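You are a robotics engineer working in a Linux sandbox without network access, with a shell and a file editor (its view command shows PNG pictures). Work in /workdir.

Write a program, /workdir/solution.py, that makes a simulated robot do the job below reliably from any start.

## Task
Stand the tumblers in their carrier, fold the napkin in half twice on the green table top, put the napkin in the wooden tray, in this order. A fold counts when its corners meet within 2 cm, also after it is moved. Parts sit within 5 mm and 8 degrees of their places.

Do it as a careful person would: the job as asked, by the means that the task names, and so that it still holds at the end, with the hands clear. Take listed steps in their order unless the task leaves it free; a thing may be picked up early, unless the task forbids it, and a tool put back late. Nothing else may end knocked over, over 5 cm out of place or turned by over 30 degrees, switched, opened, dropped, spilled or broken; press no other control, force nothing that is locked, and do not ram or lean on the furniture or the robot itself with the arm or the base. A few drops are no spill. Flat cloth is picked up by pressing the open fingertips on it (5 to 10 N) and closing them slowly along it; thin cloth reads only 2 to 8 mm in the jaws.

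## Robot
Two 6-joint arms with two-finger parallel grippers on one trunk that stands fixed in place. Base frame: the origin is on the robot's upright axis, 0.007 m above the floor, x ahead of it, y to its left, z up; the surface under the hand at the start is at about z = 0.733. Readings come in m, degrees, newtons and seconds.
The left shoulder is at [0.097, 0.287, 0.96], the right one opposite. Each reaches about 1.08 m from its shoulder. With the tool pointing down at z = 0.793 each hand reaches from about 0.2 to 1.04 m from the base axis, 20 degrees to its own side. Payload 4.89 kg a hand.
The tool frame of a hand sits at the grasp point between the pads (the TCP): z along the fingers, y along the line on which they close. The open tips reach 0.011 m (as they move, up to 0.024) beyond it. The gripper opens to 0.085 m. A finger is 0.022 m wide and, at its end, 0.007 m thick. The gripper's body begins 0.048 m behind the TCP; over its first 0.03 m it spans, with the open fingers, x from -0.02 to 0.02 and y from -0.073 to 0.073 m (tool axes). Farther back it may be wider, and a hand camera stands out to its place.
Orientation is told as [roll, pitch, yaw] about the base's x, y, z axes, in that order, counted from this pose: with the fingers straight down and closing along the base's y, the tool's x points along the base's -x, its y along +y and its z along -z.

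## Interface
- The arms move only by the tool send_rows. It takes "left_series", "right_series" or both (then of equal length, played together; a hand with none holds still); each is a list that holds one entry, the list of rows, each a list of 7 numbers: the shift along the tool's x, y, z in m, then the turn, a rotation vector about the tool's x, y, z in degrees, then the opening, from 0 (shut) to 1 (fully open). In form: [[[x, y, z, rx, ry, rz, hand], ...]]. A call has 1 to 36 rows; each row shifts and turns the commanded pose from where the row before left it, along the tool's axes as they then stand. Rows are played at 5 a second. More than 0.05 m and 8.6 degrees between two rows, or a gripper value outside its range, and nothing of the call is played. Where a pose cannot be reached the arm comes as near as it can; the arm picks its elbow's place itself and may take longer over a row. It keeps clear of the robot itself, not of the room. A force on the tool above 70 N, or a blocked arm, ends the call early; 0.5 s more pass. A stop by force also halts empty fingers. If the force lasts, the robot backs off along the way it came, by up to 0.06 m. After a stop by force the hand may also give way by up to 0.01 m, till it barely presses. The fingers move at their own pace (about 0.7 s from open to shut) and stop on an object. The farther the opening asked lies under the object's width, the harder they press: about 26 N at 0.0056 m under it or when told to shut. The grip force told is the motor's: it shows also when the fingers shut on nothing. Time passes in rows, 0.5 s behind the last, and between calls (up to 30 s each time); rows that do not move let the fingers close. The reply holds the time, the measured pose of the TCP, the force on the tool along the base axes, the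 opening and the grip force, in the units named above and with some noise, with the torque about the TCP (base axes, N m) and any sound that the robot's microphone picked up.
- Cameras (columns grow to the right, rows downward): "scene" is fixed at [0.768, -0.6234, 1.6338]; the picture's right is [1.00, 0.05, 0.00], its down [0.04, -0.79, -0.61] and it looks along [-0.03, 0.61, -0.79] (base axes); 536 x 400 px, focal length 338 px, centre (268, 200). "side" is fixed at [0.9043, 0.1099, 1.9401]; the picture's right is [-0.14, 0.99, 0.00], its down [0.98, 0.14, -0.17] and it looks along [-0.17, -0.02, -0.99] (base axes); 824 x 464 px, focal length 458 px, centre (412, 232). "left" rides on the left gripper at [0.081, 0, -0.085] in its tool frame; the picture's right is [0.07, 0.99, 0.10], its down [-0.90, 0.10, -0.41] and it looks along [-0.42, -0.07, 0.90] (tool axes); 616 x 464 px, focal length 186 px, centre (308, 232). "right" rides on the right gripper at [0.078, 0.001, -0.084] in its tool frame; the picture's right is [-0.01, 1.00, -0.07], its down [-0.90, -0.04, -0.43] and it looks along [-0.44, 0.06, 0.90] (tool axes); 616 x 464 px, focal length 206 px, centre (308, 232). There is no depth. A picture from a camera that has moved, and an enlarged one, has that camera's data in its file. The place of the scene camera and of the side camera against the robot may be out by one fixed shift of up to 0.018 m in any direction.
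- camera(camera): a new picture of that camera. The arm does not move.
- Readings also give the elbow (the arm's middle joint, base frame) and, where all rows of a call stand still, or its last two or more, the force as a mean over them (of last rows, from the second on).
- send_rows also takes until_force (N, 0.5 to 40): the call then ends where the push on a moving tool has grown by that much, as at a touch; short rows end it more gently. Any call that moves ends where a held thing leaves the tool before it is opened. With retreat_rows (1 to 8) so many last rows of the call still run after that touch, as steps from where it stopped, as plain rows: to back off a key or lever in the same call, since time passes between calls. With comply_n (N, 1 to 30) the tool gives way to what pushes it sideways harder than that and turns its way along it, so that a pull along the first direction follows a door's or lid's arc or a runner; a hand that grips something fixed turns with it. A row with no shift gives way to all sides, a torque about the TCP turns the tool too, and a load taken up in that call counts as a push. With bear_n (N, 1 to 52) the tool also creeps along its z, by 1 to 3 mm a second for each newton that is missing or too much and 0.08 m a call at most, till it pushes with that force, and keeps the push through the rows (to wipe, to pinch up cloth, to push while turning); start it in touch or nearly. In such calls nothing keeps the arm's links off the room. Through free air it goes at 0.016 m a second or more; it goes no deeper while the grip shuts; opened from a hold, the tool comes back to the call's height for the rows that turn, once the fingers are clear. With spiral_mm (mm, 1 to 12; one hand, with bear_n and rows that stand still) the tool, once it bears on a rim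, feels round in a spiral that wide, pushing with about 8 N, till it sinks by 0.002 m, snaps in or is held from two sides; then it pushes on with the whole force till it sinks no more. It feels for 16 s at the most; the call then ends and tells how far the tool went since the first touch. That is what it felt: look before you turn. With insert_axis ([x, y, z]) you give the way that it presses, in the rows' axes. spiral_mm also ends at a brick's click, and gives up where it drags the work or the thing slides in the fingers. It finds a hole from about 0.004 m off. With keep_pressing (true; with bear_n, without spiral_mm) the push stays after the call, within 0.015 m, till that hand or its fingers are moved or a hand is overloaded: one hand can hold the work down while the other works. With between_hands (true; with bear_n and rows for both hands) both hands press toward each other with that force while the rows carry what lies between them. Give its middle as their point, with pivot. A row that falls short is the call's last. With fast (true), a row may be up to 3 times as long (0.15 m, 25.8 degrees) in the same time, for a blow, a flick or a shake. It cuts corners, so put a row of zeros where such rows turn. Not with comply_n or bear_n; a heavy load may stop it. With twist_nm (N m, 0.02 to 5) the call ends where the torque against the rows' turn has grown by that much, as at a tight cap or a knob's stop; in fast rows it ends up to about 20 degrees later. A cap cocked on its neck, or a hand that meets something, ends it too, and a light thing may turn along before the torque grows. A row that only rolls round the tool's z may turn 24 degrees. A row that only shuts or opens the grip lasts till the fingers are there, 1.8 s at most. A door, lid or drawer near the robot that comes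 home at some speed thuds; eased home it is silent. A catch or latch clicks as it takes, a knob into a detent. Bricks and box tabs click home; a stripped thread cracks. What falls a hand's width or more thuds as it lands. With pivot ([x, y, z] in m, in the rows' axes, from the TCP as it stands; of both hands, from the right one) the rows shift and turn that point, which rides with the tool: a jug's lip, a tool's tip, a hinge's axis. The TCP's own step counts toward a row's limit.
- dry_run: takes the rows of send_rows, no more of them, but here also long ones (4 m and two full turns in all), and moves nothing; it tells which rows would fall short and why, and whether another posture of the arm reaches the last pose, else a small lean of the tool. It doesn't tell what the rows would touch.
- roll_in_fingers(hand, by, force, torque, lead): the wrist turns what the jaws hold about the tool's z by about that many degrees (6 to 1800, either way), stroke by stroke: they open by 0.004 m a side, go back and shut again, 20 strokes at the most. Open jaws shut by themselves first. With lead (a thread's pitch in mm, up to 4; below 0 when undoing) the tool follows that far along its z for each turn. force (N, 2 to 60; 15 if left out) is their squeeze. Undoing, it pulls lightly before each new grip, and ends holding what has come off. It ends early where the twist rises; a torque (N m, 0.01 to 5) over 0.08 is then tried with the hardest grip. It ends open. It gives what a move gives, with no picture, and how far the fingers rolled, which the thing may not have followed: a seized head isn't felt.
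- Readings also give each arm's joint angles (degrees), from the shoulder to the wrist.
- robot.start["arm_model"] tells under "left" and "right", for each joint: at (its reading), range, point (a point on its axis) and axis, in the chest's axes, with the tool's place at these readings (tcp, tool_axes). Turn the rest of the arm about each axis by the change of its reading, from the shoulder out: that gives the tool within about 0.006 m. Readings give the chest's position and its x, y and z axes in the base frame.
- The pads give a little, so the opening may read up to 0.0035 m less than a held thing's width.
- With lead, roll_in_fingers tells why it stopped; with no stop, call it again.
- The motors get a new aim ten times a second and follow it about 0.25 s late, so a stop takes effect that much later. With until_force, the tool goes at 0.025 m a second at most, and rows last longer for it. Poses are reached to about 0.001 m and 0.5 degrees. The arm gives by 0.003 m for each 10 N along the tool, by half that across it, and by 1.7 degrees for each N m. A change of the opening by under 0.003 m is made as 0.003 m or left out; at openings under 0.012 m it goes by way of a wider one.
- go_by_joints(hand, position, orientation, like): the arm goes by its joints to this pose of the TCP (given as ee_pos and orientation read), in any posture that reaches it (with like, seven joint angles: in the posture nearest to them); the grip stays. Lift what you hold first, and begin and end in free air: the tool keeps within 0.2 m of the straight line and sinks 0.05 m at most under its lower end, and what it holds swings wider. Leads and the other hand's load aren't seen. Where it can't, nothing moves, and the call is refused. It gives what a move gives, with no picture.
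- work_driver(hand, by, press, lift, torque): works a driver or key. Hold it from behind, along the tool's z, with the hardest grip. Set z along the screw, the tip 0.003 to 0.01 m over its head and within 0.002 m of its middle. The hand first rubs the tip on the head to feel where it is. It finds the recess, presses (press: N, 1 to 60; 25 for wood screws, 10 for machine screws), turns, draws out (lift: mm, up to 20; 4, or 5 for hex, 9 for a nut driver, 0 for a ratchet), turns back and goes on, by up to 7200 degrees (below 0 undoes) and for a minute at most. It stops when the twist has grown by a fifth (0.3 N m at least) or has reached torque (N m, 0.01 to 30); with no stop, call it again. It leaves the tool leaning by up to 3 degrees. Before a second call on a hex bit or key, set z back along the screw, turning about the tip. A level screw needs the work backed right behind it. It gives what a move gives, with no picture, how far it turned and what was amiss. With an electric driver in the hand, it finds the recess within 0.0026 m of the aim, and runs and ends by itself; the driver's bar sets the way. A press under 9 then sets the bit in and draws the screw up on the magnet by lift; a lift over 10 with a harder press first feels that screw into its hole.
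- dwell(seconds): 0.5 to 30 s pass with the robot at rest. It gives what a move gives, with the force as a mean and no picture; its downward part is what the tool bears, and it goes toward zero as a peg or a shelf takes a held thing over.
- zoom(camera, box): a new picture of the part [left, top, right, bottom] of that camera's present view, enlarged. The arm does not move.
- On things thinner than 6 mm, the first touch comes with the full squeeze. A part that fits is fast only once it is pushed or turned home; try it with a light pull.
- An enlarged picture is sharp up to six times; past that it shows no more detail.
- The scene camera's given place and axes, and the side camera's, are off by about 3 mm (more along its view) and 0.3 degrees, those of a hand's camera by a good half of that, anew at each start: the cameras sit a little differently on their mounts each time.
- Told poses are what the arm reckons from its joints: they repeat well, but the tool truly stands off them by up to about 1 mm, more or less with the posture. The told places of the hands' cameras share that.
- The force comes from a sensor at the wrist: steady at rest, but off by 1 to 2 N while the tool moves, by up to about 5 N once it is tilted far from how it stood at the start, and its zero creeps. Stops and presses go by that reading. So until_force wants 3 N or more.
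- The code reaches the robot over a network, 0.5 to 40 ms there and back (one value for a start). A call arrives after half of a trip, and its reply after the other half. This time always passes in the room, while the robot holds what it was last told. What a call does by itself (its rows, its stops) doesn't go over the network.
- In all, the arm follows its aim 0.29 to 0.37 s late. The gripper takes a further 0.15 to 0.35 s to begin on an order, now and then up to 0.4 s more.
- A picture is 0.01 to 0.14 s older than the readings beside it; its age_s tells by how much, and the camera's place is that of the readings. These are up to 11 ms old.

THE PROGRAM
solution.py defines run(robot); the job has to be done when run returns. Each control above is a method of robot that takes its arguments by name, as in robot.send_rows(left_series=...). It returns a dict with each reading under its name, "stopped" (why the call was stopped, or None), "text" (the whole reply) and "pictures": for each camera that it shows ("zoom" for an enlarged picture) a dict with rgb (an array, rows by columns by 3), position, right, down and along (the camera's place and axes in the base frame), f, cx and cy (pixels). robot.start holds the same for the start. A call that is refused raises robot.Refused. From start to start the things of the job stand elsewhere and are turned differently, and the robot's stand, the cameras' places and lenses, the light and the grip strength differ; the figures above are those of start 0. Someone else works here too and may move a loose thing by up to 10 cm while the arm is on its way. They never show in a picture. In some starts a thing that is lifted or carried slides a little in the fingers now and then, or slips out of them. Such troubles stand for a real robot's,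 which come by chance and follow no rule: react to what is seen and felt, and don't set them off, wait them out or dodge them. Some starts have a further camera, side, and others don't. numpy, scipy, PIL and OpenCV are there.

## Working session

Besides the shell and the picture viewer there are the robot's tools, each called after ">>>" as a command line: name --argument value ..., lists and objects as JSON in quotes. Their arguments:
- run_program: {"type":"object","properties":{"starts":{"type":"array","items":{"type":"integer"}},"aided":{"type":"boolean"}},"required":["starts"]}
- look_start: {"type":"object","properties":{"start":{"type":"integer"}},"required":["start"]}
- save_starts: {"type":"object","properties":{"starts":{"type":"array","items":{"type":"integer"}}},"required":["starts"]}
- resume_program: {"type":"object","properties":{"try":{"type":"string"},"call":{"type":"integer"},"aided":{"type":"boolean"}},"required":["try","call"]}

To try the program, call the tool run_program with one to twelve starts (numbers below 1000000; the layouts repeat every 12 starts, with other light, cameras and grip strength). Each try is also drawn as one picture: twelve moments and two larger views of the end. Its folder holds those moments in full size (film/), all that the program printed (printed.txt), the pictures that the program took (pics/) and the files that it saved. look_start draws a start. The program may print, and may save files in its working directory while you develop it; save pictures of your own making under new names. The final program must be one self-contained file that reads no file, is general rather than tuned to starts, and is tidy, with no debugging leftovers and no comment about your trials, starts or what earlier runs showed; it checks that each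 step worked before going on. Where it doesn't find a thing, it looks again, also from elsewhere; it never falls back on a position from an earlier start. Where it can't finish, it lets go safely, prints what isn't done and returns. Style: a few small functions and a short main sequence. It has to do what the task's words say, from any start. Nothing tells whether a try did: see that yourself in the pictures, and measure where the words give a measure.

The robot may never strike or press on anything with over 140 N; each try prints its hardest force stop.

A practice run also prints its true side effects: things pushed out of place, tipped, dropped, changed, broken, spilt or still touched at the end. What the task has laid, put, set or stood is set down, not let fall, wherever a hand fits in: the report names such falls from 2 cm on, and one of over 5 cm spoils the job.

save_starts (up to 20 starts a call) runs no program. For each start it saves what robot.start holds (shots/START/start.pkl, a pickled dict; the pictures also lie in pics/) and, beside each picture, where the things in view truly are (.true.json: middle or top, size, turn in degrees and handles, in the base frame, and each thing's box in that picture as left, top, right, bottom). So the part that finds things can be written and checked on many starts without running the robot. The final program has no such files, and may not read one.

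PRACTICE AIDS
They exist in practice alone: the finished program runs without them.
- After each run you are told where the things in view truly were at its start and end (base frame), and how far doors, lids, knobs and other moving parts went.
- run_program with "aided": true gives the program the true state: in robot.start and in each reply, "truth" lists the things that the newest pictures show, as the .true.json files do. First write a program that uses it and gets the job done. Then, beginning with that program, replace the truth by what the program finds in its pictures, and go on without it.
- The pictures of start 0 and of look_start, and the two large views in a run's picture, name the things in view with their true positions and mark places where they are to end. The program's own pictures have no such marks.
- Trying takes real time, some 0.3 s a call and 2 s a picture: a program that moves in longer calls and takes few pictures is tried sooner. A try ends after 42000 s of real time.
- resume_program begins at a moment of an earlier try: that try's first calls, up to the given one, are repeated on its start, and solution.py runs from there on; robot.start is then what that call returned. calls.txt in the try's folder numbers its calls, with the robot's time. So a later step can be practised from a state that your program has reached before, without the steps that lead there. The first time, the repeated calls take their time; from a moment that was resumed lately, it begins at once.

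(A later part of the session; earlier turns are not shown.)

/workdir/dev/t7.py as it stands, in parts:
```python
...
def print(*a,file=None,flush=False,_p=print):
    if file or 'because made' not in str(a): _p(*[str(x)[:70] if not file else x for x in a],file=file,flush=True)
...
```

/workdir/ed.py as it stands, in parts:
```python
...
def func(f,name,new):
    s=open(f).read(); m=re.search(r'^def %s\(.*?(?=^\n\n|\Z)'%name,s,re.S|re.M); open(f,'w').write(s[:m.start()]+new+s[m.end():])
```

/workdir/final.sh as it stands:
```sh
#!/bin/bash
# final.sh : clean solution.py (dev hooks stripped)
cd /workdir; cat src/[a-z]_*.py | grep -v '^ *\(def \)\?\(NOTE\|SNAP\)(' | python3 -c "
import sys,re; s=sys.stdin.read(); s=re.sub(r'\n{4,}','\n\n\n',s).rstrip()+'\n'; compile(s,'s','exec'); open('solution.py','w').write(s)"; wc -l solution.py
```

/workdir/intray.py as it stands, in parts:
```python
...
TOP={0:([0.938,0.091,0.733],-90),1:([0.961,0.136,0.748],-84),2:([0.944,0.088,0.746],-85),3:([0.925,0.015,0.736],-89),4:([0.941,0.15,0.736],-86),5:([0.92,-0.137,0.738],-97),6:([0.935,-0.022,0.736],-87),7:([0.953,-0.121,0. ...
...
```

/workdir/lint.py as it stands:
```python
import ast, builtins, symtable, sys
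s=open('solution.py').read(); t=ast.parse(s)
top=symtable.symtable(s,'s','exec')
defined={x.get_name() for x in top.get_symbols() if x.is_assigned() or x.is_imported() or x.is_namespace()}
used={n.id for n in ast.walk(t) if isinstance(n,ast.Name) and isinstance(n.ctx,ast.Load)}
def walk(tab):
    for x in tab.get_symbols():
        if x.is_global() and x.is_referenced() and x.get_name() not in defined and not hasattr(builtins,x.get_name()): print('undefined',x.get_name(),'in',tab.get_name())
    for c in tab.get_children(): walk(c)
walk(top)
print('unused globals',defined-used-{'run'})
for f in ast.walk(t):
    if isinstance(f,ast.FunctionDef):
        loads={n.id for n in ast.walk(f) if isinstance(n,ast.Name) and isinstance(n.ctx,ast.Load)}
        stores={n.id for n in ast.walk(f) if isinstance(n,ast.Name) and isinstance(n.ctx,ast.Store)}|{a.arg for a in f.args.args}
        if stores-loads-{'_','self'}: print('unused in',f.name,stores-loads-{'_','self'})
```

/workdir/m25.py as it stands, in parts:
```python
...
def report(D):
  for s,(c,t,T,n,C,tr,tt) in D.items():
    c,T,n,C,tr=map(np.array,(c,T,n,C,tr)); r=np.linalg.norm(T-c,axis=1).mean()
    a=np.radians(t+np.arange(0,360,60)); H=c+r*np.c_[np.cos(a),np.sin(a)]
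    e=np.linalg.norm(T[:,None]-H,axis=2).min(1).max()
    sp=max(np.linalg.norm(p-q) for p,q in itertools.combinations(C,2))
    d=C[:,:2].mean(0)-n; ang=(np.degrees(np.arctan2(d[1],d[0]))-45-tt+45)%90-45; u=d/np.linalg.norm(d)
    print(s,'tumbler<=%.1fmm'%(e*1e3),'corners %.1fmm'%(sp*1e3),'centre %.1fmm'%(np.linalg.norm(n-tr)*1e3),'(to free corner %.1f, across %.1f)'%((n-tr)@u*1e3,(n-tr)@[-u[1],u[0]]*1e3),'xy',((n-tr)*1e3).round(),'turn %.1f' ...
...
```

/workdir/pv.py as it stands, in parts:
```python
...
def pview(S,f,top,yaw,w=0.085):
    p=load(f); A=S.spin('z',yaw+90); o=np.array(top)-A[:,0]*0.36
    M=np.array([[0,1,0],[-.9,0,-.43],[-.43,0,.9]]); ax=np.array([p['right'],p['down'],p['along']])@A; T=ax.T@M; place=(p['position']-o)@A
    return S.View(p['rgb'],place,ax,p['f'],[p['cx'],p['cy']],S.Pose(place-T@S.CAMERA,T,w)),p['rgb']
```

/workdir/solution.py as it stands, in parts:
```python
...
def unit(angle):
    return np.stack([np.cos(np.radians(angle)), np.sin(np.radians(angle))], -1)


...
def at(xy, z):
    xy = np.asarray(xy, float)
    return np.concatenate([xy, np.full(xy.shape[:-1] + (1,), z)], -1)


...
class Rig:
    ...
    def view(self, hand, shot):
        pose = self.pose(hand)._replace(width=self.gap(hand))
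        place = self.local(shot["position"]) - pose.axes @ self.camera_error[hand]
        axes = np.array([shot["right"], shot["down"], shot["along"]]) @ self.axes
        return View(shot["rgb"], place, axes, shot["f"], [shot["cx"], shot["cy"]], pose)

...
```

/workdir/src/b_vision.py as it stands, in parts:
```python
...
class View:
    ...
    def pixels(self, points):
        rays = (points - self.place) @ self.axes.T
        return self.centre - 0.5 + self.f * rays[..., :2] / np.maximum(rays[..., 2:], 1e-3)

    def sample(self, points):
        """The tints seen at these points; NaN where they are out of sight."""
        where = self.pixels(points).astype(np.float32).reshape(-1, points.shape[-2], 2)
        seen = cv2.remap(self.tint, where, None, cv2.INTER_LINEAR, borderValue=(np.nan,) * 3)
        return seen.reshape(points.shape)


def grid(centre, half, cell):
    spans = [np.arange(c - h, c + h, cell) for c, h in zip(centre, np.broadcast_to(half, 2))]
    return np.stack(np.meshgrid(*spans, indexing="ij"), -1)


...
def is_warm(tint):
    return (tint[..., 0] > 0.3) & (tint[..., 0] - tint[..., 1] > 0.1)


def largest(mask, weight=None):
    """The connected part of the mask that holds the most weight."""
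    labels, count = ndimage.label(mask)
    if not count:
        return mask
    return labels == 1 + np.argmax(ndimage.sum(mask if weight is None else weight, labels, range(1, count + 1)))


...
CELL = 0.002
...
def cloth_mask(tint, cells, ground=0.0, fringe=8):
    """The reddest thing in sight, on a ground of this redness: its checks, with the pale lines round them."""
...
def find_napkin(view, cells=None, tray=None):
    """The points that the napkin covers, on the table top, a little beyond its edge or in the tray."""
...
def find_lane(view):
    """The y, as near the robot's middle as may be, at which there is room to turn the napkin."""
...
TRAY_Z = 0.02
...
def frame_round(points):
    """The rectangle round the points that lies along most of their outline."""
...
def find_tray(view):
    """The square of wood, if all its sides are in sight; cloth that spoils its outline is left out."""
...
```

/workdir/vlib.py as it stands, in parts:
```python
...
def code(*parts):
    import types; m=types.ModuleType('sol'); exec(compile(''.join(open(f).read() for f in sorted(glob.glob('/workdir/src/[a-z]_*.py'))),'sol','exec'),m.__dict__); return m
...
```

View /workdir/v/a.png

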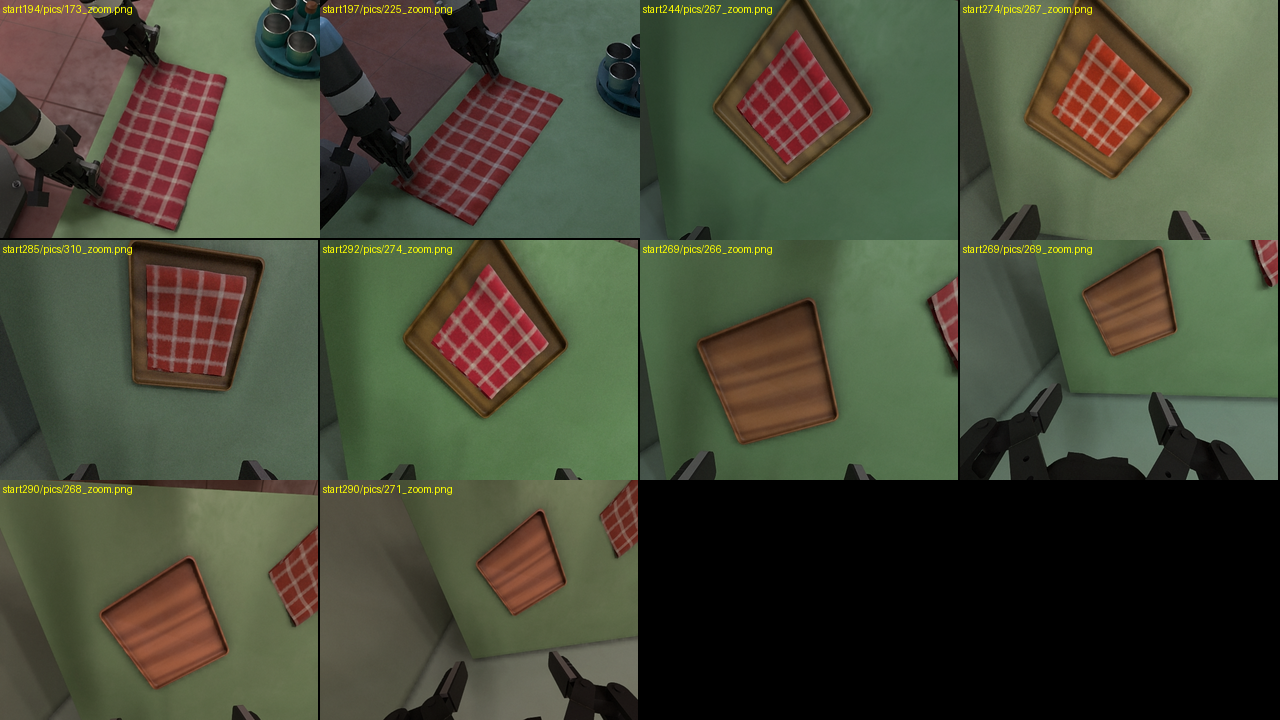

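```bash
cd /workdir && python3 - <<'EOF'
from ed import *
func('src/b_vision.py','find_tray','''def find_tray(view):
    """The square of wood, if all its sides are in sight; cloth that spoils its outline is left out."""
    cells = grid([0.303, view.place[1]], [0.3, 0.6], CELL)
    tint = view.sample(at(cells, TRAY_Z))
    cloth = ndimage.binary_dilation(cloth_mask(tint, cells, fringe=0), iterations=2)
    for warm, filled in ((ndimage.binary_fill_holes(is_warm(tint)), 0.96), (is_warm(tint) & ~cloth, 0)):
        wood = largest(ndimage.binary_opening(warm, np.ones((5, 5))))
        cut = np.isnan(tint[ndimage.binary_dilation(wood), 0]).sum() * CELL
        if wood.sum() > 2000 and cut < 0.12:
            tray = frame_round(cells[wood])
            square = tray.sides.min() > max(0.21, 0.92 * tray.sides.max())
            if square and wood.sum() * CELL ** 2 > filled * tray.sides.prod():
                return tray
    return None
''')
EOF
./final.sh; diff solution.py solution_036.py; python3 q18.py
cat > q20.py <<'EOF'
# redden the wood and see when napkin/tray finding breaks (old vs new)
from intray import *
import types,copy
from scipy import ndimage
O=types.ModuleType('m'); exec(open('solution_036.py').read(),O.__dict__); S=code()
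for d in ('runs/037_start301','runs/036_start290','runs/023_start230','runs/030_start269'):
    s=int(d.split('start')[1]); F=[f for f in sorted(glob.glob(d+'/pics/*.png')) if '/000_' not in f]
    Z=[i for i in range(1,len(F)) if 'zoom' in F[i] and 'right' in F[i-1]]
    V={i:pview(S,F[i],*TOP[s%12])[0] for i in Z}; t0=[i for i in Z if V[i].place[1]<-0.2][0]; tray=S.find_tray(V[t0])
    wide=pview(S,F[t0-1],*TOP[s%12])[0]
    A=S.unit(tray.turn+np.array([0,90])); C=tray.centre+(np.array([[1,1],[1,-1],[-1,-1],[-1,1]])*tray.sides/2)@A
    def red(v,a):
        v=copy.copy(v); m=cv2.fillConvexPoly(np.zeros(v.tint.shape[:2],np.uint8),v.pixels(S.at(C,0.02)).clip(-4000,4000).astype(np.int32),1)>0
        v.tint=v.tint.copy(); v.tint[m&S.is_warm(v.tint),0]+=a; return v
    for a in (0,0.04,0.08,0.12,0.16):
        row=[]
        for M in (O,S):
            bad=0
            for i in Z:
                if V[i].place[1]>-0.2:
                    c=M.find_napkin(red(V[i],a)); bad+= c is None or np.linalg.norm(c.mean(0)-S.find_napkin(V[i]).mean(0))>0.004
            c=M.find_napkin(red(wide,a),tray=tray); lane=M.find_lane(red(V[Z[0]],a))
            row.append('napkin wrong %d, lane %s, tray %s, ghost %s'%(bad,lane and round(lane,3),M.find_tray(red(V[t0],a)) is not None,c is not None and np.linalg.norm(c.mean(0)-tray.centre)<0.15))
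        print(s,a,' | '.join(row))
EOF
python3 q20.py
```

```text
1088 solution.py
419,420c419
<     excess = red - np.maximum(0.66 * reddest, (reddest + ground) / 2)
<     checks = ndimage.binary_opening(excess > 0)
---
>     checks = ndimage.binary_opening(red > np.maximum(0.66 * reddest, (reddest + ground) / 2))
423c422
<     return largest(ndimage.binary_fill_holes(between | around), excess * checks * on_table) & checks[on_table].any()
---
>     return largest(ndimage.binary_fill_holes(between | around), checks & on_table) & checks[on_table].any()
471d469
<     """The square of wood, if all its sides are in sight; cloth that spoils its outline is left out."""
474,483c472,475
<     cloth = ndimage.binary_dilation(cloth_mask(tint, cells, fringe=0), iterations=2)
<     for warm, filled in ((ndimage.binary_fill_holes(is_warm(tint)), 0.96), (is_warm(tint) & ~cloth, 0)):
<         wood = largest(ndimage.binary_opening(warm, np.ones((5, 5))))
<         cut = np.isnan(tint[ndimage.binary_dilation(wood), 0]).sum() * CELL
<         if wood.sum() > 2000 and cut < 0.12:
<             tray = frame_round(cells[wood])
<             square = tray.sides.min() > max(0.21, 0.92 * tray.sides.max())
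<             if square and wood.sum() * CELL ** 2 > filled * tray.sides.prod():
<                 return tray
<     return None
---
>     wood = is_warm(tint) & ~ndimage.binary_dilation(cloth_mask(tint, cells, fringe=0), iterations=2)
>     wood = largest(ndimage.binary_opening(wood, np.ones((5, 5))))
>     tray = frame_round(cells[wood]) if wood.sum() > 2000 else None
>     return tray if tray and tray.sides.min() > max(0.18, 0.92 * tray.sides.max()) else None
tray 324
   ('tray', 'runs/020_start194/pics/173_zoom.png', (True, True))
   ('tray', 'runs/020_start194/pics/214_zoom.png', (True, True))
   ('tray', 'runs/020_start197/pics/225_zoom.png', (True, True))
   ('tray', 'runs/020_start197/pics/266_zoom.png', (True, True))
   ('tray', 'runs/020_start201/pics/172_zoom.png', (True, True))
   ('tray', 'runs/020_start201/pics/213_zoom.png', (True, True))
   ('tray', 'runs/030_start269/pics/266_zoom.png', (True, False))
   ('tray', 'runs/030_start269/pics/269_zoom.png', (True, False))
   ('tray', 'runs/036_start290/pics/268_zoom.png', (True, False))
   ('tray', 'runs/036_start290/pics/271_zoom.png', (True, False))
   ('tray', 'runs/037_start301/pics/278_zoom.png', (True, False))
   ('tray', 'runs/037_start301/pics/291_zoom.png', (True, False))
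intray 318
napkin 877
301 0 napkin wrong 0, lane 0.001, tray True, ghost False | napkin wrong 0, lane 0.001, tray True, ghost False
301 0.04 napkin wrong 0, lane 0.001, tray False, ghost False | napkin wrong 0, lane 0.001, tray True, ghost False
301 0.08 napkin wrong 0, lane 0.001, tray False, ghost False | napkin wrong 0, lane 0.001, tray True, ghost False
301 0.12 napkin wrong 1, lane 0.001, tray False, ghost False | napkin wrong 0, lane 0.001, tray True, ghost False
301 0.16 napkin wrong 1, lane 0.001, tray False, ghost False | napkin wrong 0, lane 0.001, tray True, ghost False
290 0 napkin wrong 0, lane -0.0, tray False, ghost False | napkin wrong 0, lane -0.0, tray True, ghost False
290 0.04 napkin wrong 0, lane -0.0, tray False, ghost False | napkin wrong 0, lane -0.0, tray True, ghost False
290 0.08 napkin wrong 1, lane -0.0, tray False, ghost False | napkin wrong 0, lane -0.0, tray True, ghost False
290 0.12 napkin wrong 3, lane -0.0, tray False, ghost False | napkin wrong 0, lane -0.0, tray True, ghost False
290 0.16 napkin wrong 6, lane -0.0, tray False, ghost False | napkin wrong 0, lane -0.0, tray True, ghost False
230 0 napkin wrong 0, lane 0.001, tray True, ghost False | napkin wrong 0, lane 0.001, tray True, ghost False
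230 0.04 napkin wrong 0, lane 0.001, tray True, ghost False | napkin wrong 0, lane 0.001, tray True, ghost False
230 0.08 napkin wrong 0, lane 0.001, tray True, ghost False | napkin wrong 0, lane 0.001, tray True, ghost False
230 0.12 napkin wrong 0, lane 0.001, tray False, ghost False | napkin wrong 0, lane 0.001, tray True, ghost False
230 0.16 napkin wrong 1, lane 0.001, tray False, ghost False | napkin wrong 0, lane 0.001, tray True, ghost False
269 0 napkin wrong 0, lane -0.0, tray False, ghost False | napkin wrong 0, lane -0.0, tray True, ghost False
269 0.04 napkin wrong 0, lane -0.0, tray False, ghost False | napkin wrong 0, lane -0.0, tray True, ghost False
269 0.08 napkin wrong 0, lane -0.0, tray False, ghost False | napkin wrong 0, lane -0.0, tray True, ghost False
269 0.12 napkin wrong 0, lane -0.0, tray False, ghost False | napkin wrong 0, lane -0.0, tray True, ghost False
269 0.16 napkin wrong 0, lane -0.0, tray False, ghost False | napkin wrong 0, lane -0.0, tray True, ghost False
```

```bash
cd /workdir && ./final.sh; python3 lint.py; awk 'length>120' solution.py; grep -n "NOTE\|SNAP\|truth\|open(" solution.py; cp solution.py solution_038.py; rm -rf src_038; cp -r src src_038
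```

```text
1088 solution.py
unused globals set()
```

>>> run_program --starts '[301,308,309,310,311,312,313,314,315,316,317,318]'

```text
start 301: the program ran to its end; ended at 397 s after 263 calls; force stops 0; side effects: none; picture: runs/038_start301/film.png
truly, at the start (base frame, m): tumbler carrier middle [0.914, 0.455, 0.805], turned -90.0 degrees; steel tea tumbler middle [0.657, 0.364, 0.783], turned -159.0 degrees; steel tea tumbler middle [0.599, 0.458, 0.783], turned 98.0 degrees; steel tea tumbler middle [0.778, 0.408, 0.783], turned 81.0 degrees; steel tea tumbler middle [0.811, 0.652, 0.783], turned 14.0 degrees; steel tea tumbler middle [0.664, 0.607, 0.783], turned -93.0 degrees; steel tea tumbler middle [0.691, 0.534, 0.783], turned -154.0 degrees; napkin middle [0.855, 0.113, 0.749], its own corners [[0.662, 0.272, 0.749], [0.693, -0.079, 0.749], [1.049, -0.047, 0.749], [1.017, 0.304, 0.749]], 100% lying open; green table top top [0.961, 0.136, 0.748], turned -84.0 degrees; tea tray top [0.843, -0.249, 0.753], turned -88.0 degrees
truly, at the end (base frame, m): tumbler carrier middle [0.913, 0.455, 0.805], turned -90.0 degrees; steel tea tumbler middle [0.914, 0.392, 0.787], turned -123.0 degrees; steel tea tumbler middle [0.858, 0.423, 0.787], turned 56.0 degrees; steel tea tumbler middle [0.966, 0.488, 0.787], turned -38.0 degrees; steel tea tumbler middle [0.967, 0.424, 0.787], turned 127.0 degrees; steel tea tumbler middle [0.857, 0.488, 0.787], turned -94.0 degrees; steel tea tumbler middle [0.914, 0.519, 0.787], turned -178.0 degrees; napkin middle [0.84, -0.25, 0.756], its own corners [[0.761, -0.337, 0.755], [0.76, -0.337, 0.754], [0.761, -0.339, 0.754], [0.758, -0.332, 0.758]], 26% lying open; green table top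 top [0.961, 0.136, 0.748], turned -84.0 degrees; tea tray top [0.843, -0.249, 0.753], turned -88.0 degrees

start 308: the program ran to its end; ended at 376 s after 254 calls; force stops 0; side effects: none; picture: runs/038_start308/film.png
truly, at the start (base frame, m): tumbler carrier middle [0.942, 0.376, 0.793], turned 86.0 degrees; steel tea tumbler middle [0.692, 0.306, 0.77], turned -13.0 degrees; steel tea tumbler middle [0.774, 0.495, 0.77], turned -135.0 degrees; steel tea tumbler middle [0.652, 0.426, 0.77], turned 81.0 degrees; steel tea tumbler middle [0.77, 0.232, 0.77], turned -125.0 degrees; steel tea tumbler middle [0.777, 0.334, 0.77], turned 173.0 degrees; steel tea tumbler middle [0.783, 0.413, 0.77], turned -83.0 degrees; napkin middle [0.883, 0.004, 0.737], its own corners [[0.692, 0.165, 0.737], [0.718, -0.186, 0.737], [1.075, -0.159, 0.737], [1.047, 0.193, 0.737]], 100% lying open; green table top top [1.003, 0.013, 0.736], turned -86.0 degrees; tea tray top [0.904, -0.365, 0.741], turned -116.0 degrees
truly, at the end (base frame, m): tumbler carrier middle [0.941, 0.377, 0.793], turned 85.0 degrees; steel tea tumbler middle [0.891, 0.414, 0.774], turned -14.0 degrees; steel tea tumbler middle [0.947, 0.439, 0.774], turned 171.0 degrees; steel tea tumbler middle [0.884, 0.352, 0.774], turned 171.0 degrees; steel tea tumbler middle [0.936, 0.315, 0.774], turned -90.0 degrees; steel tea tumbler middle [0.991, 0.342, 0.774], turned -74.0 degrees; steel tea tumbler middle [0.999, 0.403, 0.774], turned -126.0 degrees; napkin middle [0.906, -0.367, 0.743], its own corners [[0.944, -0.473, 0.744], [0.944, -0.475, 0.743], [0.943, -0.478, 0.742], [0.939, -0.474, 0.746]], 26% lying open; green table top top [1.003, 0.013, 0.736], turned -86.0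 degrees; tea tray top [0.904, -0.365, 0.741], turned -116.0 degrees

start 309: the program ran to its end; ended at 361 s after 243 calls; force stops 0; side effects: none; picture: runs/038_start309/film.png
truly, at the start (base frame, m): tumbler carrier middle [0.967, 0.445, 0.803], turned -25.0 degrees; steel tea tumbler middle [0.643, 0.311, 0.781], turned 165.0 degrees; steel tea tumbler middle [0.606, 0.411, 0.781], turned 111.0 degrees; steel tea tumbler middle [0.602, 0.532, 0.781], turned -131.0 degrees; steel tea tumbler middle [0.785, 0.323, 0.781], turned -82.0 degrees; steel tea tumbler middle [0.666, 0.569, 0.781], turned -8.0 degrees; steel tea tumbler middle [0.778, 0.464, 0.781], turned -12.0 degrees; napkin middle [0.815, 0.099, 0.749], its own corners [[0.639, 0.258, 0.747], [0.666, -0.094, 0.747], [0.797, -0.003, 0.747], [0.995, 0.277, 0.76]], 82% lying open; green table top top [0.95, 0.105, 0.746], turned -86.0 degrees; tea tray top [0.809, -0.239, 0.751], turned -85.0 degrees
truly, at the end (base frame, m): tumbler carrier middle [0.968, 0.445, 0.803], turned -25.0 degrees; steel tea tumbler middle [0.973, 0.384, 0.784], turned -165.0 degrees; steel tea tumbler middle [0.916, 0.41, 0.784], turned 111.0 degrees; steel tea tumbler middle [0.911, 0.474, 0.784], turned -46.0 degrees; steel tea tumbler middle [1.02, 0.483, 0.784], turned -58.0 degrees; steel tea tumbler middle [0.963, 0.509, 0.784], turned -40.0 degrees; steel tea tumbler middle [1.026, 0.418, 0.784], turned -11.0 degrees; napkin middle [0.811, -0.239, 0.754], its own corners [[0.902, -0.31, 0.754], [0.902, -0.312, 0.753], [0.899, -0.31, 0.752], [0.898, -0.314, 0.756]], 26% lying open; green table top top [0.95, 0.105, 0.746], turned -86.0 degrees; tea tray top [0.809, -0.239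, 0.751], turned -85.0 degrees; wooden tray middle [0.809, -0.239, 0.757], turned -85.0 degrees

start 310: the program ran to its end; ended at 367 s after 251 calls; force stops 0; side effects: none; picture: runs/038_start310/film.png
truly, at the start (base frame, m): tumbler carrier middle [0.922, 0.419, 0.803], turned 23.0 degrees; steel tea tumbler middle [0.868, 0.616, 0.78], turned -176.0 degrees; steel tea tumbler middle [0.675, 0.301, 0.78], turned 136.0 degrees; steel tea tumbler middle [0.681, 0.52, 0.78], turned -131.0 degrees; steel tea tumbler middle [0.764, 0.302, 0.78], turned -71.0 degrees; steel tea tumbler middle [0.758, 0.436, 0.78], turned -102.0 degrees; steel tea tumbler middle [0.692, 0.375, 0.78], turned 75.0 degrees; napkin middle [0.874, 0.071, 0.747], its own corners [[0.686, 0.236, 0.746], [0.706, -0.116, 0.746], [1.063, -0.095, 0.746], [1.042, 0.257, 0.746]], 99% lying open; green table top top [0.971, 0.083, 0.746], turned -89.0 degrees; tea tray top [0.877, -0.323, 0.751], turned -117.0 degrees
truly, at the end (base frame, m): tumbler carrier middle [0.921, 0.418, 0.803], turned 23.0 degrees; steel tea tumbler middle [0.98, 0.442, 0.784], turned -177.0 degrees; steel tea tumbler middle [0.864, 0.393, 0.784], turned 88.0 degrees; steel tea tumbler middle [0.871, 0.458, 0.784], turned -127.0 degrees; steel tea tumbler middle [0.929, 0.481, 0.784], turned -119.0 degrees; steel tea tumbler middle [0.971, 0.379, 0.784], turned 6.0 degrees; steel tea tumbler middle [0.913, 0.356, 0.784], turned 112.0 degrees; napkin middle [0.878, -0.325, 0.754], its own corners [[0.916, -0.431, 0.754], [0.917, -0.434, 0.753], [0.919, -0.435, 0.751], [0.911, -0.433, 0.756]], 26% lying open; green table top top [0.971, 0.083, 0.746], turned -89.0 degrees;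 tea tray top [0.877, -0.323, 0.751], turned -117.0 degrees
Looking again, because the tumbler is no longer where it was.

start 311: the program ran to its end; ended at 372 s after 244 calls; force stops 0; side effects: none; picture: runs/038_start311/film.png
truly, at the start (base frame, m): tumbler carrier middle [0.898, 0.373, 0.797], turned 117.0 degrees; steel tea tumbler middle [0.604, 0.285, 0.774], turned -103.0 degrees; steel tea tumbler middle [0.612, 0.395, 0.774], turned -90.0 degrees; steel tea tumbler middle [0.599, 0.562, 0.774], turned -41.0 degrees; steel tea tumbler middle [0.708, 0.284, 0.774], turned -93.0 degrees; steel tea tumbler middle [0.752, 0.415, 0.774], turned -116.0 degrees; steel tea tumbler middle [0.75, 0.54, 0.774], turned -15.0 degrees; napkin middle [0.806, 0.069, 0.738], its own corners [[0.608, 0.222, 0.738], [0.65, -0.128, 0.738], [1.005, -0.085, 0.738], [0.962, 0.265, 0.738]], 100% lying open; green table top top [0.925, 0.084, 0.737], turned -83.0 degrees; tea tray top [0.854, -0.327, 0.742], turned -100.0 degrees; wooden tray middle [0.854, -0.327, 0.748], turned -100.0 degrees
truly, at the end (base frame, m): tumbler carrier middle [0.899, 0.373, 0.797], turned 116.0 degrees; steel tea tumbler middle [0.863, 0.316, 0.778], turned -103.0 degrees; steel tea tumbler middle [0.87, 0.433, 0.778], turned -109.0 degrees; steel tea tumbler middle [0.832, 0.379, 0.778], turned 16.0 degrees; steel tea tumbler middle [0.928, 0.314, 0.778], turned -34.0 degrees; steel tea tumbler middle [0.967, 0.368, 0.778], turned -121.0 degrees; steel tea tumbler middle [0.936, 0.428, 0.778], turned -94.0 degrees; napkin middle [0.856, -0.329, 0.744], its own corners [[0.919, -0.421, 0.745], [0.923, -0.424, 0.744], [0.925, -0.424, 0.743], [0.915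, -0.421, 0.748]], 26% lying open; green table top top [0.925, 0.084, 0.737], turned -83.0 degrees; tea tray top [0.854, -0.327, 0.742], turned -100.0 degrees; wooden tray middle [0.854, -0.327, 0.748], turned -100.0 degrees

start 312: the program ran to its end; ended at 381 s after 254 calls; force stops 0; side effects: none; picture: runs/038_start312/film.png
truly, at the start (base frame, m): tumbler carrier middle [0.947, 0.45, 0.79], turned -45.0 degrees; steel tea tumbler middle [0.661, 0.309, 0.767], turned -81.0 degrees; steel tea tumbler middle [0.639, 0.391, 0.767], turned -85.0 degrees; steel tea tumbler middle [0.693, 0.631, 0.767], turned -56.0 degrees; steel tea tumbler middle [0.759, 0.311, 0.767], turned -90.0 degrees; steel tea tumbler middle [0.645, 0.514, 0.767], turned -174.0 degrees; steel tea tumbler middle [0.777, 0.533, 0.767], turned -83.0 degrees; napkin middle [0.823, 0.071, 0.734], its own corners [[0.645, 0.248, 0.733], [0.644, -0.104, 0.733], [1.001, -0.105, 0.733], [1.002, 0.247, 0.733]], 100% lying open; green table top top [0.938, 0.091, 0.733], turned -90.0 degrees; tea tray top [0.808, -0.297, 0.738], turned -103.0 degrees
truly, at the end (base frame, m): tumbler carrier middle [0.947, 0.45, 0.79], turned -45.0 degrees; steel tea tumbler middle [0.93, 0.388, 0.771], turned -49.0 degrees; steel tea tumbler middle [0.886, 0.433, 0.771], turned -73.0 degrees; steel tea tumbler middle [0.963, 0.509, 0.771], turned -100.0 degrees; steel tea tumbler middle [0.992, 0.407, 0.771], turned -67.0 degrees; steel tea tumbler middle [0.903, 0.495, 0.771], turned -180.0 degrees; steel tea tumbler middle [1.009, 0.466, 0.771], turned -105.0 degrees; napkin middle [0.81, -0.299, 0.74], its own corners [[0.87, -0.396, 0.74], [0.869, -0.4, 0.739],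 [0.871, -0.399, 0.738], [0.868, -0.396, 0.742]], 26% lying open; green table top top [0.938, 0.091, 0.733], turned -90.0 degrees; tea tray top [0.808, -0.297, 0.738], turned -103.0 degrees; wooden tray middle [0.808, -0.297, 0.744], turned -103.0 degrees

start 313: the program ran to its end; ended at 360 s after 233 calls; force stops 0; side effects: none; picture: runs/038_start313/film.png
truly, at the start (base frame, m): tumbler carrier middle [0.914, 0.455, 0.805], turned -90.0 degrees; steel tea tumbler middle [0.657, 0.364, 0.783], turned -159.0 degrees; steel tea tumbler middle [0.599, 0.458, 0.783], turned 98.0 degrees; steel tea tumbler middle [0.778, 0.408, 0.783], turned 81.0 degrees; steel tea tumbler middle [0.811, 0.652, 0.783], turned 14.0 degrees; steel tea tumbler middle [0.664, 0.607, 0.783], turned -93.0 degrees; steel tea tumbler middle [0.691, 0.534, 0.783], turned -154.0 degrees; napkin middle [0.855, 0.113, 0.749], its own corners [[0.662, 0.272, 0.749], [0.693, -0.079, 0.749], [1.049, -0.047, 0.749], [1.017, 0.304, 0.749]], 100% lying open; green table top top [0.961, 0.136, 0.748], turned -84.0 degrees; tea tray top [0.843, -0.249, 0.753], turned -88.0 degrees; wooden tray middle [0.843, -0.249, 0.759], turned -88.0 degrees
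truly, at the end (base frame, m): tumbler carrier middle [0.913, 0.455, 0.805], turned -90.0 degrees; steel tea tumbler middle [0.912, 0.392, 0.787], turned -123.0 degrees; steel tea tumbler middle [0.86, 0.424, 0.787], turned 61.0 degrees; steel tea tumbler middle [0.967, 0.487, 0.787], turned -39.0 degrees; steel tea tumbler middle [0.967, 0.424, 0.787], turned 127.0 degrees; steel tea tumbler middle [0.858, 0.488, 0.787], turned -94.0 degrees; steel tea tumbler middle [0.912, 0.519, 0.787], turned -177.0 degrees; napkin middle [0.843, -0.252, 0.755], its own corners [[0.767, -0.34, 0.755], [0.763, -0.339, 0.754], [0.765, -0.341, 0.754], [0.764, -0.337, 0.758]], 25% lying open; green table top top [0.961, 0.136, 0.748], turned -84.0 degrees; tea tray top [0.843, -0.249, 0.753], turned -88.0 degrees

start 314: the program ran to its end; ended at 425 s after 280 calls; force stops 0; side effects: none; picture: runs/038_start314/film.png
truly, at the start (base frame, m): tumbler carrier middle [0.897, 0.402, 0.806], turned 96.0 degrees; steel tea tumbler middle [0.632, 0.297, 0.782], turned 51.0 degrees; steel tea tumbler middle [0.633, 0.41, 0.782], turned -87.0 degrees; steel tea tumbler middle [0.596, 0.617, 0.782], turned -85.0 degrees; steel tea tumbler middle [0.712, 0.308, 0.782], turned 178.0 degrees; steel tea tumbler middle [0.717, 0.457, 0.782], turned -83.0 degrees; steel tea tumbler middle [0.707, 0.574, 0.782], turned 101.0 degrees; napkin middle [0.817, 0.068, 0.747], its own corners [[0.623, 0.226, 0.747], [0.655, -0.125, 0.747], [1.011, -0.092, 0.747], [0.978, 0.26, 0.747]], 100% lying open; green table top top [0.944, 0.088, 0.746], turned -85.0 degrees; tea tray top [0.897, -0.291, 0.751], turned -57.0 degrees
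truly, at the end (base frame, m): tumbler carrier middle [0.895, 0.401, 0.806], turned 95.0 degrees; steel tea tumbler middle [0.901, 0.334, 0.786], turned 99.0 degrees; steel tea tumbler middle [0.84, 0.363, 0.786], turned -87.0 degrees; steel tea tumbler middle [0.834, 0.431, 0.786], turned -43.0 degrees; steel tea tumbler middle [0.95, 0.439, 0.786], turned 75.0 degrees; steel tea tumbler middle [0.953, 0.373, 0.786], turned 39.0 degrees; steel tea tumbler middle [0.889, 0.465, 0.786], turned 64.0 degrees; napkin middle [0.896, -0.292, 0.755], its own corners [[0.878, -0.408, 0.754], [0.879, -0.409, 0.753], [0.878, -0.411, 0.751], [0.875, -0.406, 0.757]], 26% lying open; green table top top [0.944, 0.088, 0.746], turned -85.0 degrees; tea tray top [0.897, -0.291, 0.751], turned -57.0 degrees
Looking again, because the tumbler did not go into its hole.
Looking again, because the tumbler is no longer where it was.

start 315: the program ran to its end; ended at 369 s after 244 calls; force stops 0; side effects: none; picture: runs/038_start315/film.png
truly, at the start (base frame, m): tumbler carrier middle [0.892, 0.333, 0.792], turned -178.0 degrees; steel tea tumbler middle [0.654, 0.296, 0.77], turned 33.0 degrees; steel tea tumbler middle [0.694, 0.414, 0.77], turned -177.0 degrees; steel tea tumbler middle [0.617, 0.432, 0.77], turned -35.0 degrees; steel tea tumbler middle [0.721, 0.251, 0.77], turned -113.0 degrees; steel tea tumbler middle [0.736, 0.344, 0.77], turned -83.0 degrees; steel tea tumbler middle [0.818, 0.57, 0.77], turned 51.0 degrees; napkin middle [0.802, 0.025, 0.739], its own corners [[0.624, 0.186, 0.736], [0.647, -0.171, 0.739], [0.9, 0.051, 0.738], [0.981, 0.191, 0.736]], 83% lying open; green table top top [0.925, 0.015, 0.736], turned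 -89.0 degrees; tea tray top [0.859, -0.317, 0.741], turned -82.0 degrees; wooden tray middle [0.859, -0.317, 0.747], turned -82.0 degrees
truly, at the end (base frame, m): tumbler carrier middle [0.892, 0.333, 0.792], turned -178.0 degrees; steel tea tumbler middle [0.863, 0.277, 0.774], turned 45.0 degrees; steel tea tumbler middle [0.859, 0.386, 0.774], turned 171.0 degrees; steel tea tumbler middle [0.829, 0.332, 0.774], turned 31.0 degrees; steel tea tumbler middle [0.924, 0.28, 0.774], turned -42.0 degrees; steel tea tumbler middle [0.954, 0.336, 0.774], turned -29.0 degrees; steel tea tumbler middle [0.921, 0.386, 0.774], turned -20.0 degrees; napkin middle [0.859, -0.317, 0.744], its own corners [[0.788, -0.41, 0.744], [0.793, -0.414, 0.743], [0.791, -0.413, 0.742], [0.787, -0.406, 0.747]], 26% lying open; green table top top [0.925, 0.015, 0.736], turned -89.0 degrees; tea tray top [0.859, -0.317, 0.741], turned -82.0 degrees; wooden tray middle [0.859, -0.317, 0.747], turned -82.0 degrees

start 316: the program ran to its end; ended at 375 s after 244 calls; force stops 0; side effects: none; picture: runs/038_start316/film.png
truly, at the start (base frame, m): tumbler carrier middle [0.889, 0.51, 0.793], turned -154.0 degrees; steel tea tumbler middle [0.633, 0.362, 0.771], turned 144.0 degrees; steel tea tumbler middle [0.612, 0.457, 0.771], turned -107.0 degrees; steel tea tumbler middle [0.6, 0.536, 0.771], turned -78.0 degrees; steel tea tumbler middle [0.736, 0.363, 0.771], turned -72.0 degrees; steel tea tumbler middle [0.691, 0.477, 0.771], turned 61.0 degrees; steel tea tumbler middle [0.727, 0.593, 0.771], turned -2.0 degrees; napkin middle [0.88, 0.134, 0.737], its own corners [[0.688, 0.294, 0.737], [0.717, -0.057, 0.737], [1.073, -0.026, 0.737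], [1.043, 0.325, 0.737]], 100% lying open; green table top top [0.941, 0.15, 0.736], turned -86.0 degrees; tea tray top [0.815, -0.229, 0.741], turned -120.0 degrees; wooden tray middle [0.815, -0.229, 0.746], turned -120.0 degrees
truly, at the end (base frame, m): tumbler carrier middle [0.889, 0.51, 0.793], turned -154.0 degrees; steel tea tumbler middle [0.883, 0.448, 0.775], turned 175.0 degrees; steel tea tumbler middle [0.831, 0.483, 0.775], turned -148.0 degrees; steel tea tumbler middle [0.837, 0.547, 0.775], turned -48.0 degrees; steel tea tumbler middle [0.942, 0.474, 0.775], turned -133.0 degrees; steel tea tumbler middle [0.895, 0.574, 0.775], turned 14.0 degrees; steel tea tumbler middle [0.946, 0.539, 0.775], turned -1.0 degrees; napkin middle [0.814, -0.228, 0.743], its own corners [[0.844, -0.34, 0.743], [0.846, -0.343, 0.742], [0.846, -0.34, 0.741], [0.839, -0.339, 0.746]], 27% lying open; green table top top [0.941, 0.15, 0.736], turned -86.0 degrees; tea tray top [0.815, -0.229, 0.741], turned -120.0 degrees; wooden tray middle [0.815, -0.229, 0.746], turned -120.0 degrees

start 317: the program ran to its end; ended at 371 s after 253 calls; force stops 0; side effects: none; picture: runs/038_start317/film.png
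truly, at the start (base frame, m): tumbler carrier middle [0.938, 0.168, 0.794], turned -67.0 degrees; steel tea tumbler middle [0.669, 0.13, 0.772], turned 163.0 degrees; steel tea tumbler middle [0.694, 0.471, 0.772], turned 13.0 degrees; steel tea tumbler middle [0.697, 0.291, 0.772], turned -92.0 degrees; steel tea tumbler middle [0.91, 0.381, 0.772], turned -127.0 degrees; steel tea tumbler middle [0.766, 0.174, 0.772], turned -95.0 degrees; steel tea tumbler middle [0.814, 0.369, 0.772], turned -83.0 degrees; napkin middle [0.791, -0.124, 0.741], its own corners [[0.645, 0.073, 0.739], [0.604, -0.278, 0.739], [0.959, -0.312, 0.746], [0.845, 0.016, 0.742]], 86% lying open; green table top top [0.92, -0.137, 0.738], turned -97.0 degrees; tea tray top [0.837, -0.527, 0.743], turned -74.0 degrees
truly, at the end (base frame, m): tumbler carrier middle [0.938, 0.167, 0.794], turned -68.0 degrees; steel tea tumbler middle [0.963, 0.111, 0.776], turned -154.0 degrees; steel tea tumbler middle [0.876, 0.176, 0.776], turned 79.0 degrees; steel tea tumbler middle [0.9, 0.118, 0.776], turned -81.0 degrees; steel tea tumbler middle [0.977, 0.215, 0.776], turned 180.0 degrees; steel tea tumbler middle [1.001, 0.159, 0.776], turned -103.0 degrees; steel tea tumbler middle [0.914, 0.225, 0.776], turned -95.0 degrees; napkin middle [0.839, -0.529, 0.745], its own corners [[0.783, -0.629, 0.746], [0.78, -0.63, 0.745], [0.782, -0.629, 0.744], [0.783, -0.627, 0.747]], 26% lying open; green table top top [0.92, -0.137, 0.738], turned -97.0 degrees; tea tray top [0.837, -0.527, 0.743], turned -74.0 degrees; wooden tray middle [0.837, -0.527, 0.749], turned -74.0 degrees

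start 318: the program ran to its end; ended at 366 s after 243 calls; force stops 0; side effects: none; picture: runs/038_start318/film.png
truly, at the start (base frame, m): tumbler carrier middle [0.96, 0.389, 0.8], turned -152.0 degrees; steel tea tumbler middle [0.759, 0.203, 0.775], turned -69.0 degrees; steel tea tumbler middle [0.623, 0.185, 0.775], turned -136.0 degrees; steel tea tumbler middle [0.599, 0.406, 0.775], turned 142.0 degrees; steel tea tumbler middle [0.609, 0.304, 0.775], turned -80.0 degrees; steel tea tumbler middle [0.741, 0.301, 0.775], turned -28.0 degrees; steel tea tumbler middle [0.707, 0.477, 0.775], turned -39.0 degrees; napkin middle [0.836, -0.034, 0.737], its own corners [[0.642, 0.124, 0.737], [0.674, -0.226, 0.737], [1.03, -0.194, 0.737], [0.997, 0.157, 0.737]], 99% lying open; green table top top [0.935, -0.022, 0.736], turned -87.0 degrees; tea tray top [0.842, -0.39, 0.741], turned -90.0 degrees; wooden tray middle [0.842, -0.39, 0.747], turned -90.0 degrees
truly, at the end (base frame, m): tumbler carrier middle [0.959, 0.388, 0.8], turned -153.0 degrees; steel tea tumbler middle [0.962, 0.458, 0.779], turned -112.0 degrees; steel tea tumbler middle [0.895, 0.356, 0.779], turned 135.0 degrees; steel tea tumbler middle [0.9, 0.427, 0.779], turned 142.0 degrees; steel tea tumbler middle [0.955, 0.318, 0.779], turned -49.0 degrees; steel tea tumbler middle [1.017, 0.349, 0.779], turned 92.0 degrees; steel tea tumbler middle [1.024, 0.42, 0.779], turned -51.0 degrees; napkin middle [0.843, -0.39, 0.743], its own corners [[0.921, -0.466, 0.744], [0.927, -0.472, 0.742], [0.929, -0.474, 0.741], [0.915, -0.468, 0.745]], 26% lying open; green table top top [0.935, -0.022, 0.736], turned -87.0 degrees; tea tray top [0.842, -0.39, 0.741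], turned -90.0 degrees; wooden tray middle [0.842, -0.39, 0.747], turned -90.0 degrees
```

```bash
cd /workdir && cat > m38.py <<'EOF'
from m25 import report
D={
301:([0.913,0.455],-90,[[0.914,0.392],[0.858,0.423],[0.966,0.488],[0.967,0.424],[0.857,0.488],[0.914,0.519]],[0.84,-0.25],[[0.761,-0.337,0.755],[0.76,-0.337,0.754],[0.761,-0.339,0.754],[0.758,-0.332,0.758]],[0.843,-0.249],-88),
308:([0.941,0.377],85,[[0.891,0.414],[0.947,0.439],[0.884,0.352],[0.936,0.315],[0.991,0.342],[0.999,0.403]],[0.906,-0.367],[[0.944,-0.473,0.744],[0.944,-0.475,0.743],[0.943,-0.478,0.742],[0.939,-0.474,0.746]],[0.904,-0.365],-116),
309:([0.968,0.445],-25,[[0.973,0.384],[0.916,0.41],[0.911,0.474],[1.02,0.483],[0.963,0.509],[1.026,0.418]],[0.811,-0.239],[[0.902,-0.31,0.754],[0.902,-0.312,0.753],[0.899,-0.31,0.752],[0.898,-0.314,0.756]],[0.809,-0.239],-85),
310:([0.921,0.418],23,[[0.98,0.442],[0.864,0.393],[0.871,0.458],[0.929,0.481],[0.971,0.379],[0.913,0.356]],[0.878,-0.325],[[0.916,-0.431,0.754],[0.917,-0.434,0.753],[0.919,-0.435,0.751],[0.911,-0.433,0.756]],[0.877,-0.323],-117),
311:([0.899,0.373],116,[[0.863,0.316],[0.87,0.433],[0.832,0.379],[0.928,0.314],[0.967,0.368],[0.936,0.428]],[0.856,-0.329],[[0.919,-0.421,0.745],[0.923,-0.424,0.744],[0.925,-0.424,0.743],[0.915,-0.421,0.748]],[0.854,-0.327],-100),
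312:([0.947,0.45],-45,[[0.93,0.388],[0.886,0.433],[0.963,0.509],[0.992,0.407],[0.903,0.495],[1.009,0.466]],[0.81,-0.299],[[0.87,-0.396,0.74],[0.869,-0.4,0.739],[0.871,-0.399,0.738],[0.868,-0.396,0.742]],[0.808,-0.297],-103),
313:([0.913,0.455],-90,[[0.912,0.392],[0.86,0.424],[0.967,0.487],[0.967,0.424],[0.858,0.488],[0.912,0.519]],[0.843,-0.252],[[0.767,-0.34,0.755],[0.763,-0.339,0.754],[0.765,-0.341,0.754],[0.764,-0.337,0.758]],[0.843,-0.249],-88),
314:([0.895,0.401],95,[[0.901,0.334],[0.84,0.363],[0.834,0.431],[0.95,0.439],[0.953,0.373],[0.889,0.465]],[0.896,-0.292],[[0.878,-0.408,0.754],[0.879,-0.409,0.753],[0.878,-0.411,0.751],[0.875,-0.406,0.757]],[0.897,-0.291],-57),
315:([0.892,0.333],-178,[[0.863,0.277],[0.859,0.386],[0.829,0.332],[0.924,0.28],[0.954,0.336],[0.921,0.386]],[0.859,-0.317],[[0.788,-0.41,0.744],[0.793,-0.414,0.743],[0.791,-0.413,0.742],[0.787,-0.406,0.747]],[0.859,-0.317],-82),
316:([0.889,0.51],-154,[[0.883,0.448],[0.831,0.483],[0.837,0.547],[0.942,0.474],[0.895,0.574],[0.946,0.539]],[0.814,-0.228],[[0.844,-0.34,0.743],[0.846,-0.343,0.742],[0.846,-0.34,0.741],[0.839,-0.339,0.746]],[0.815,-0.229],-120),
317:([0.938,0.167],-68,[[0.963,0.111],[0.876,0.176],[0.9,0.118],[0.977,0.215],[1.001,0.159],[0.914,0.225]],[0.839,-0.529],[[0.783,-0.629,0.746],[0.78,-0.63,0.745],[0.782,-0.629,0.744],[0.783,-0.627,0.747]],[0.837,-0.527],-74),
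318:([0.959,0.388],-153,[[0.962,0.458],[0.895,0.356],[0.9,0.427],[0.955,0.318],[1.017,0.349],[1.024,0.42]],[0.843,-0.39],[[0.921,-0.466,0.744],[0.927,-0.472,0.742],[0.929,-0.474,0.741],[0.915,-0.468,0.745]],[0.842,-0.39],-90),
}
report(D)
EOF
python3 m38.py; awk '{printf "%s%s ", $1, substr($4,1,1)}' runs/038_start314/calls.txt | cut -c1-700
```

```text
301 tumbler<=2.3mm corners 8.6mm centre 3.2mm (to free corner 2.8, across -1.5) xy [-3. -1.] turn 0.2
308 tumbler<=1.6mm corners 6.9mm centre 2.8mm (to free corner 2.5, across 1.3) xy [ 2. -2.] turn -0.3
309 tumbler<=2.3mm corners 6.0mm centre 2.0mm (to free corner 1.6, across 1.3) xy [2. 0.] turn 0.9
310 tumbler<=2.0mm corners 9.6mm centre 2.2mm (to free corner 2.2, across 0.3) xy [ 1. -2.] turn 1.2
311 tumbler<=2.1mm corners 11.6mm centre 2.8mm (to free corner 2.8, across 0.5) xy [ 2. -2.] turn -0.4
312 tumbler<=1.9mm corners 5.8mm centre 2.8mm (to free corner 2.7, across 0.7) xy [ 2. -2.] turn -0.9
313 tumbler<=1.6mm corners 5.7mm centre 3.0mm (to free corner 2.2, across 2.0) xy [ 0. -3.] turn 1.1
314 tumbler<=2.2mm corners 8.4mm centre 1.4mm (to free corner 1.1, across -0.8) xy [-1. -1.] turn 3.0
315 tumbler<=1.9mm corners 10.8mm centre 0.0mm (to free corner 0.0, across 0.0) xy [0. 0.] turn 0.5
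316 tumbler<=2.2mm corners 9.0mm centre 1.4mm (to free corner -1.2, across -0.7) xy [-1.  1.] turn -0.2
317 tumbler<=2.4mm corners 4.7mm centre 2.8mm (to free corner 0.7, across 2.7) xy [ 2. -2.] turn -0.7
318 tumbler<=1.9mm corners 15.7mm centre 1.0mm (to free corner 0.7, across 0.7) xy [1. 0.] turn 0.0
1s 2c 3c 4c 5s 6s 7s 8s 9c 10c 11s 12c 13c 14s 15c 16c 17s 18s 19s 20c 21z 22s 23c 24s 25s 26s 27s 28s 29c 30s 31s 32s 33s 34s 35c 36z 37s 38c 39s 40s 41s 42s 43s 44c 45s 46s 47s 48s 49s 50c 51z 52s 53c 54s 55s 56s 57s 58s 59c 60s 61s 62s 63s 64s 65s 66s 67s 68s 69s 70s 71s 72s 73s 74s 75s 76s 77s 78s 79c 80s 81s 82s 83s 84s 85s 86s 87s 88c 89z 90s 91c 92s 93s 94s 95s 96s 97c 98s 99s 100s 101s 102s 103c 104z 105s 106c 107s 108s 109s 110s 111s 112c 113s 114s 115s 116s 117s 118c 119z 120s 121c 122s 123s 124s 125s 126s 127c 128s 129s 130s 131s 132s 133c 134z 135s 136c 137s 138s 139s 140c 141z 142s 143c 144s 145s 146s 147s 148s 149c 150s 151s 152s 153s 154s 155c 156z 157s 158s 159s 160s 161c 162
```

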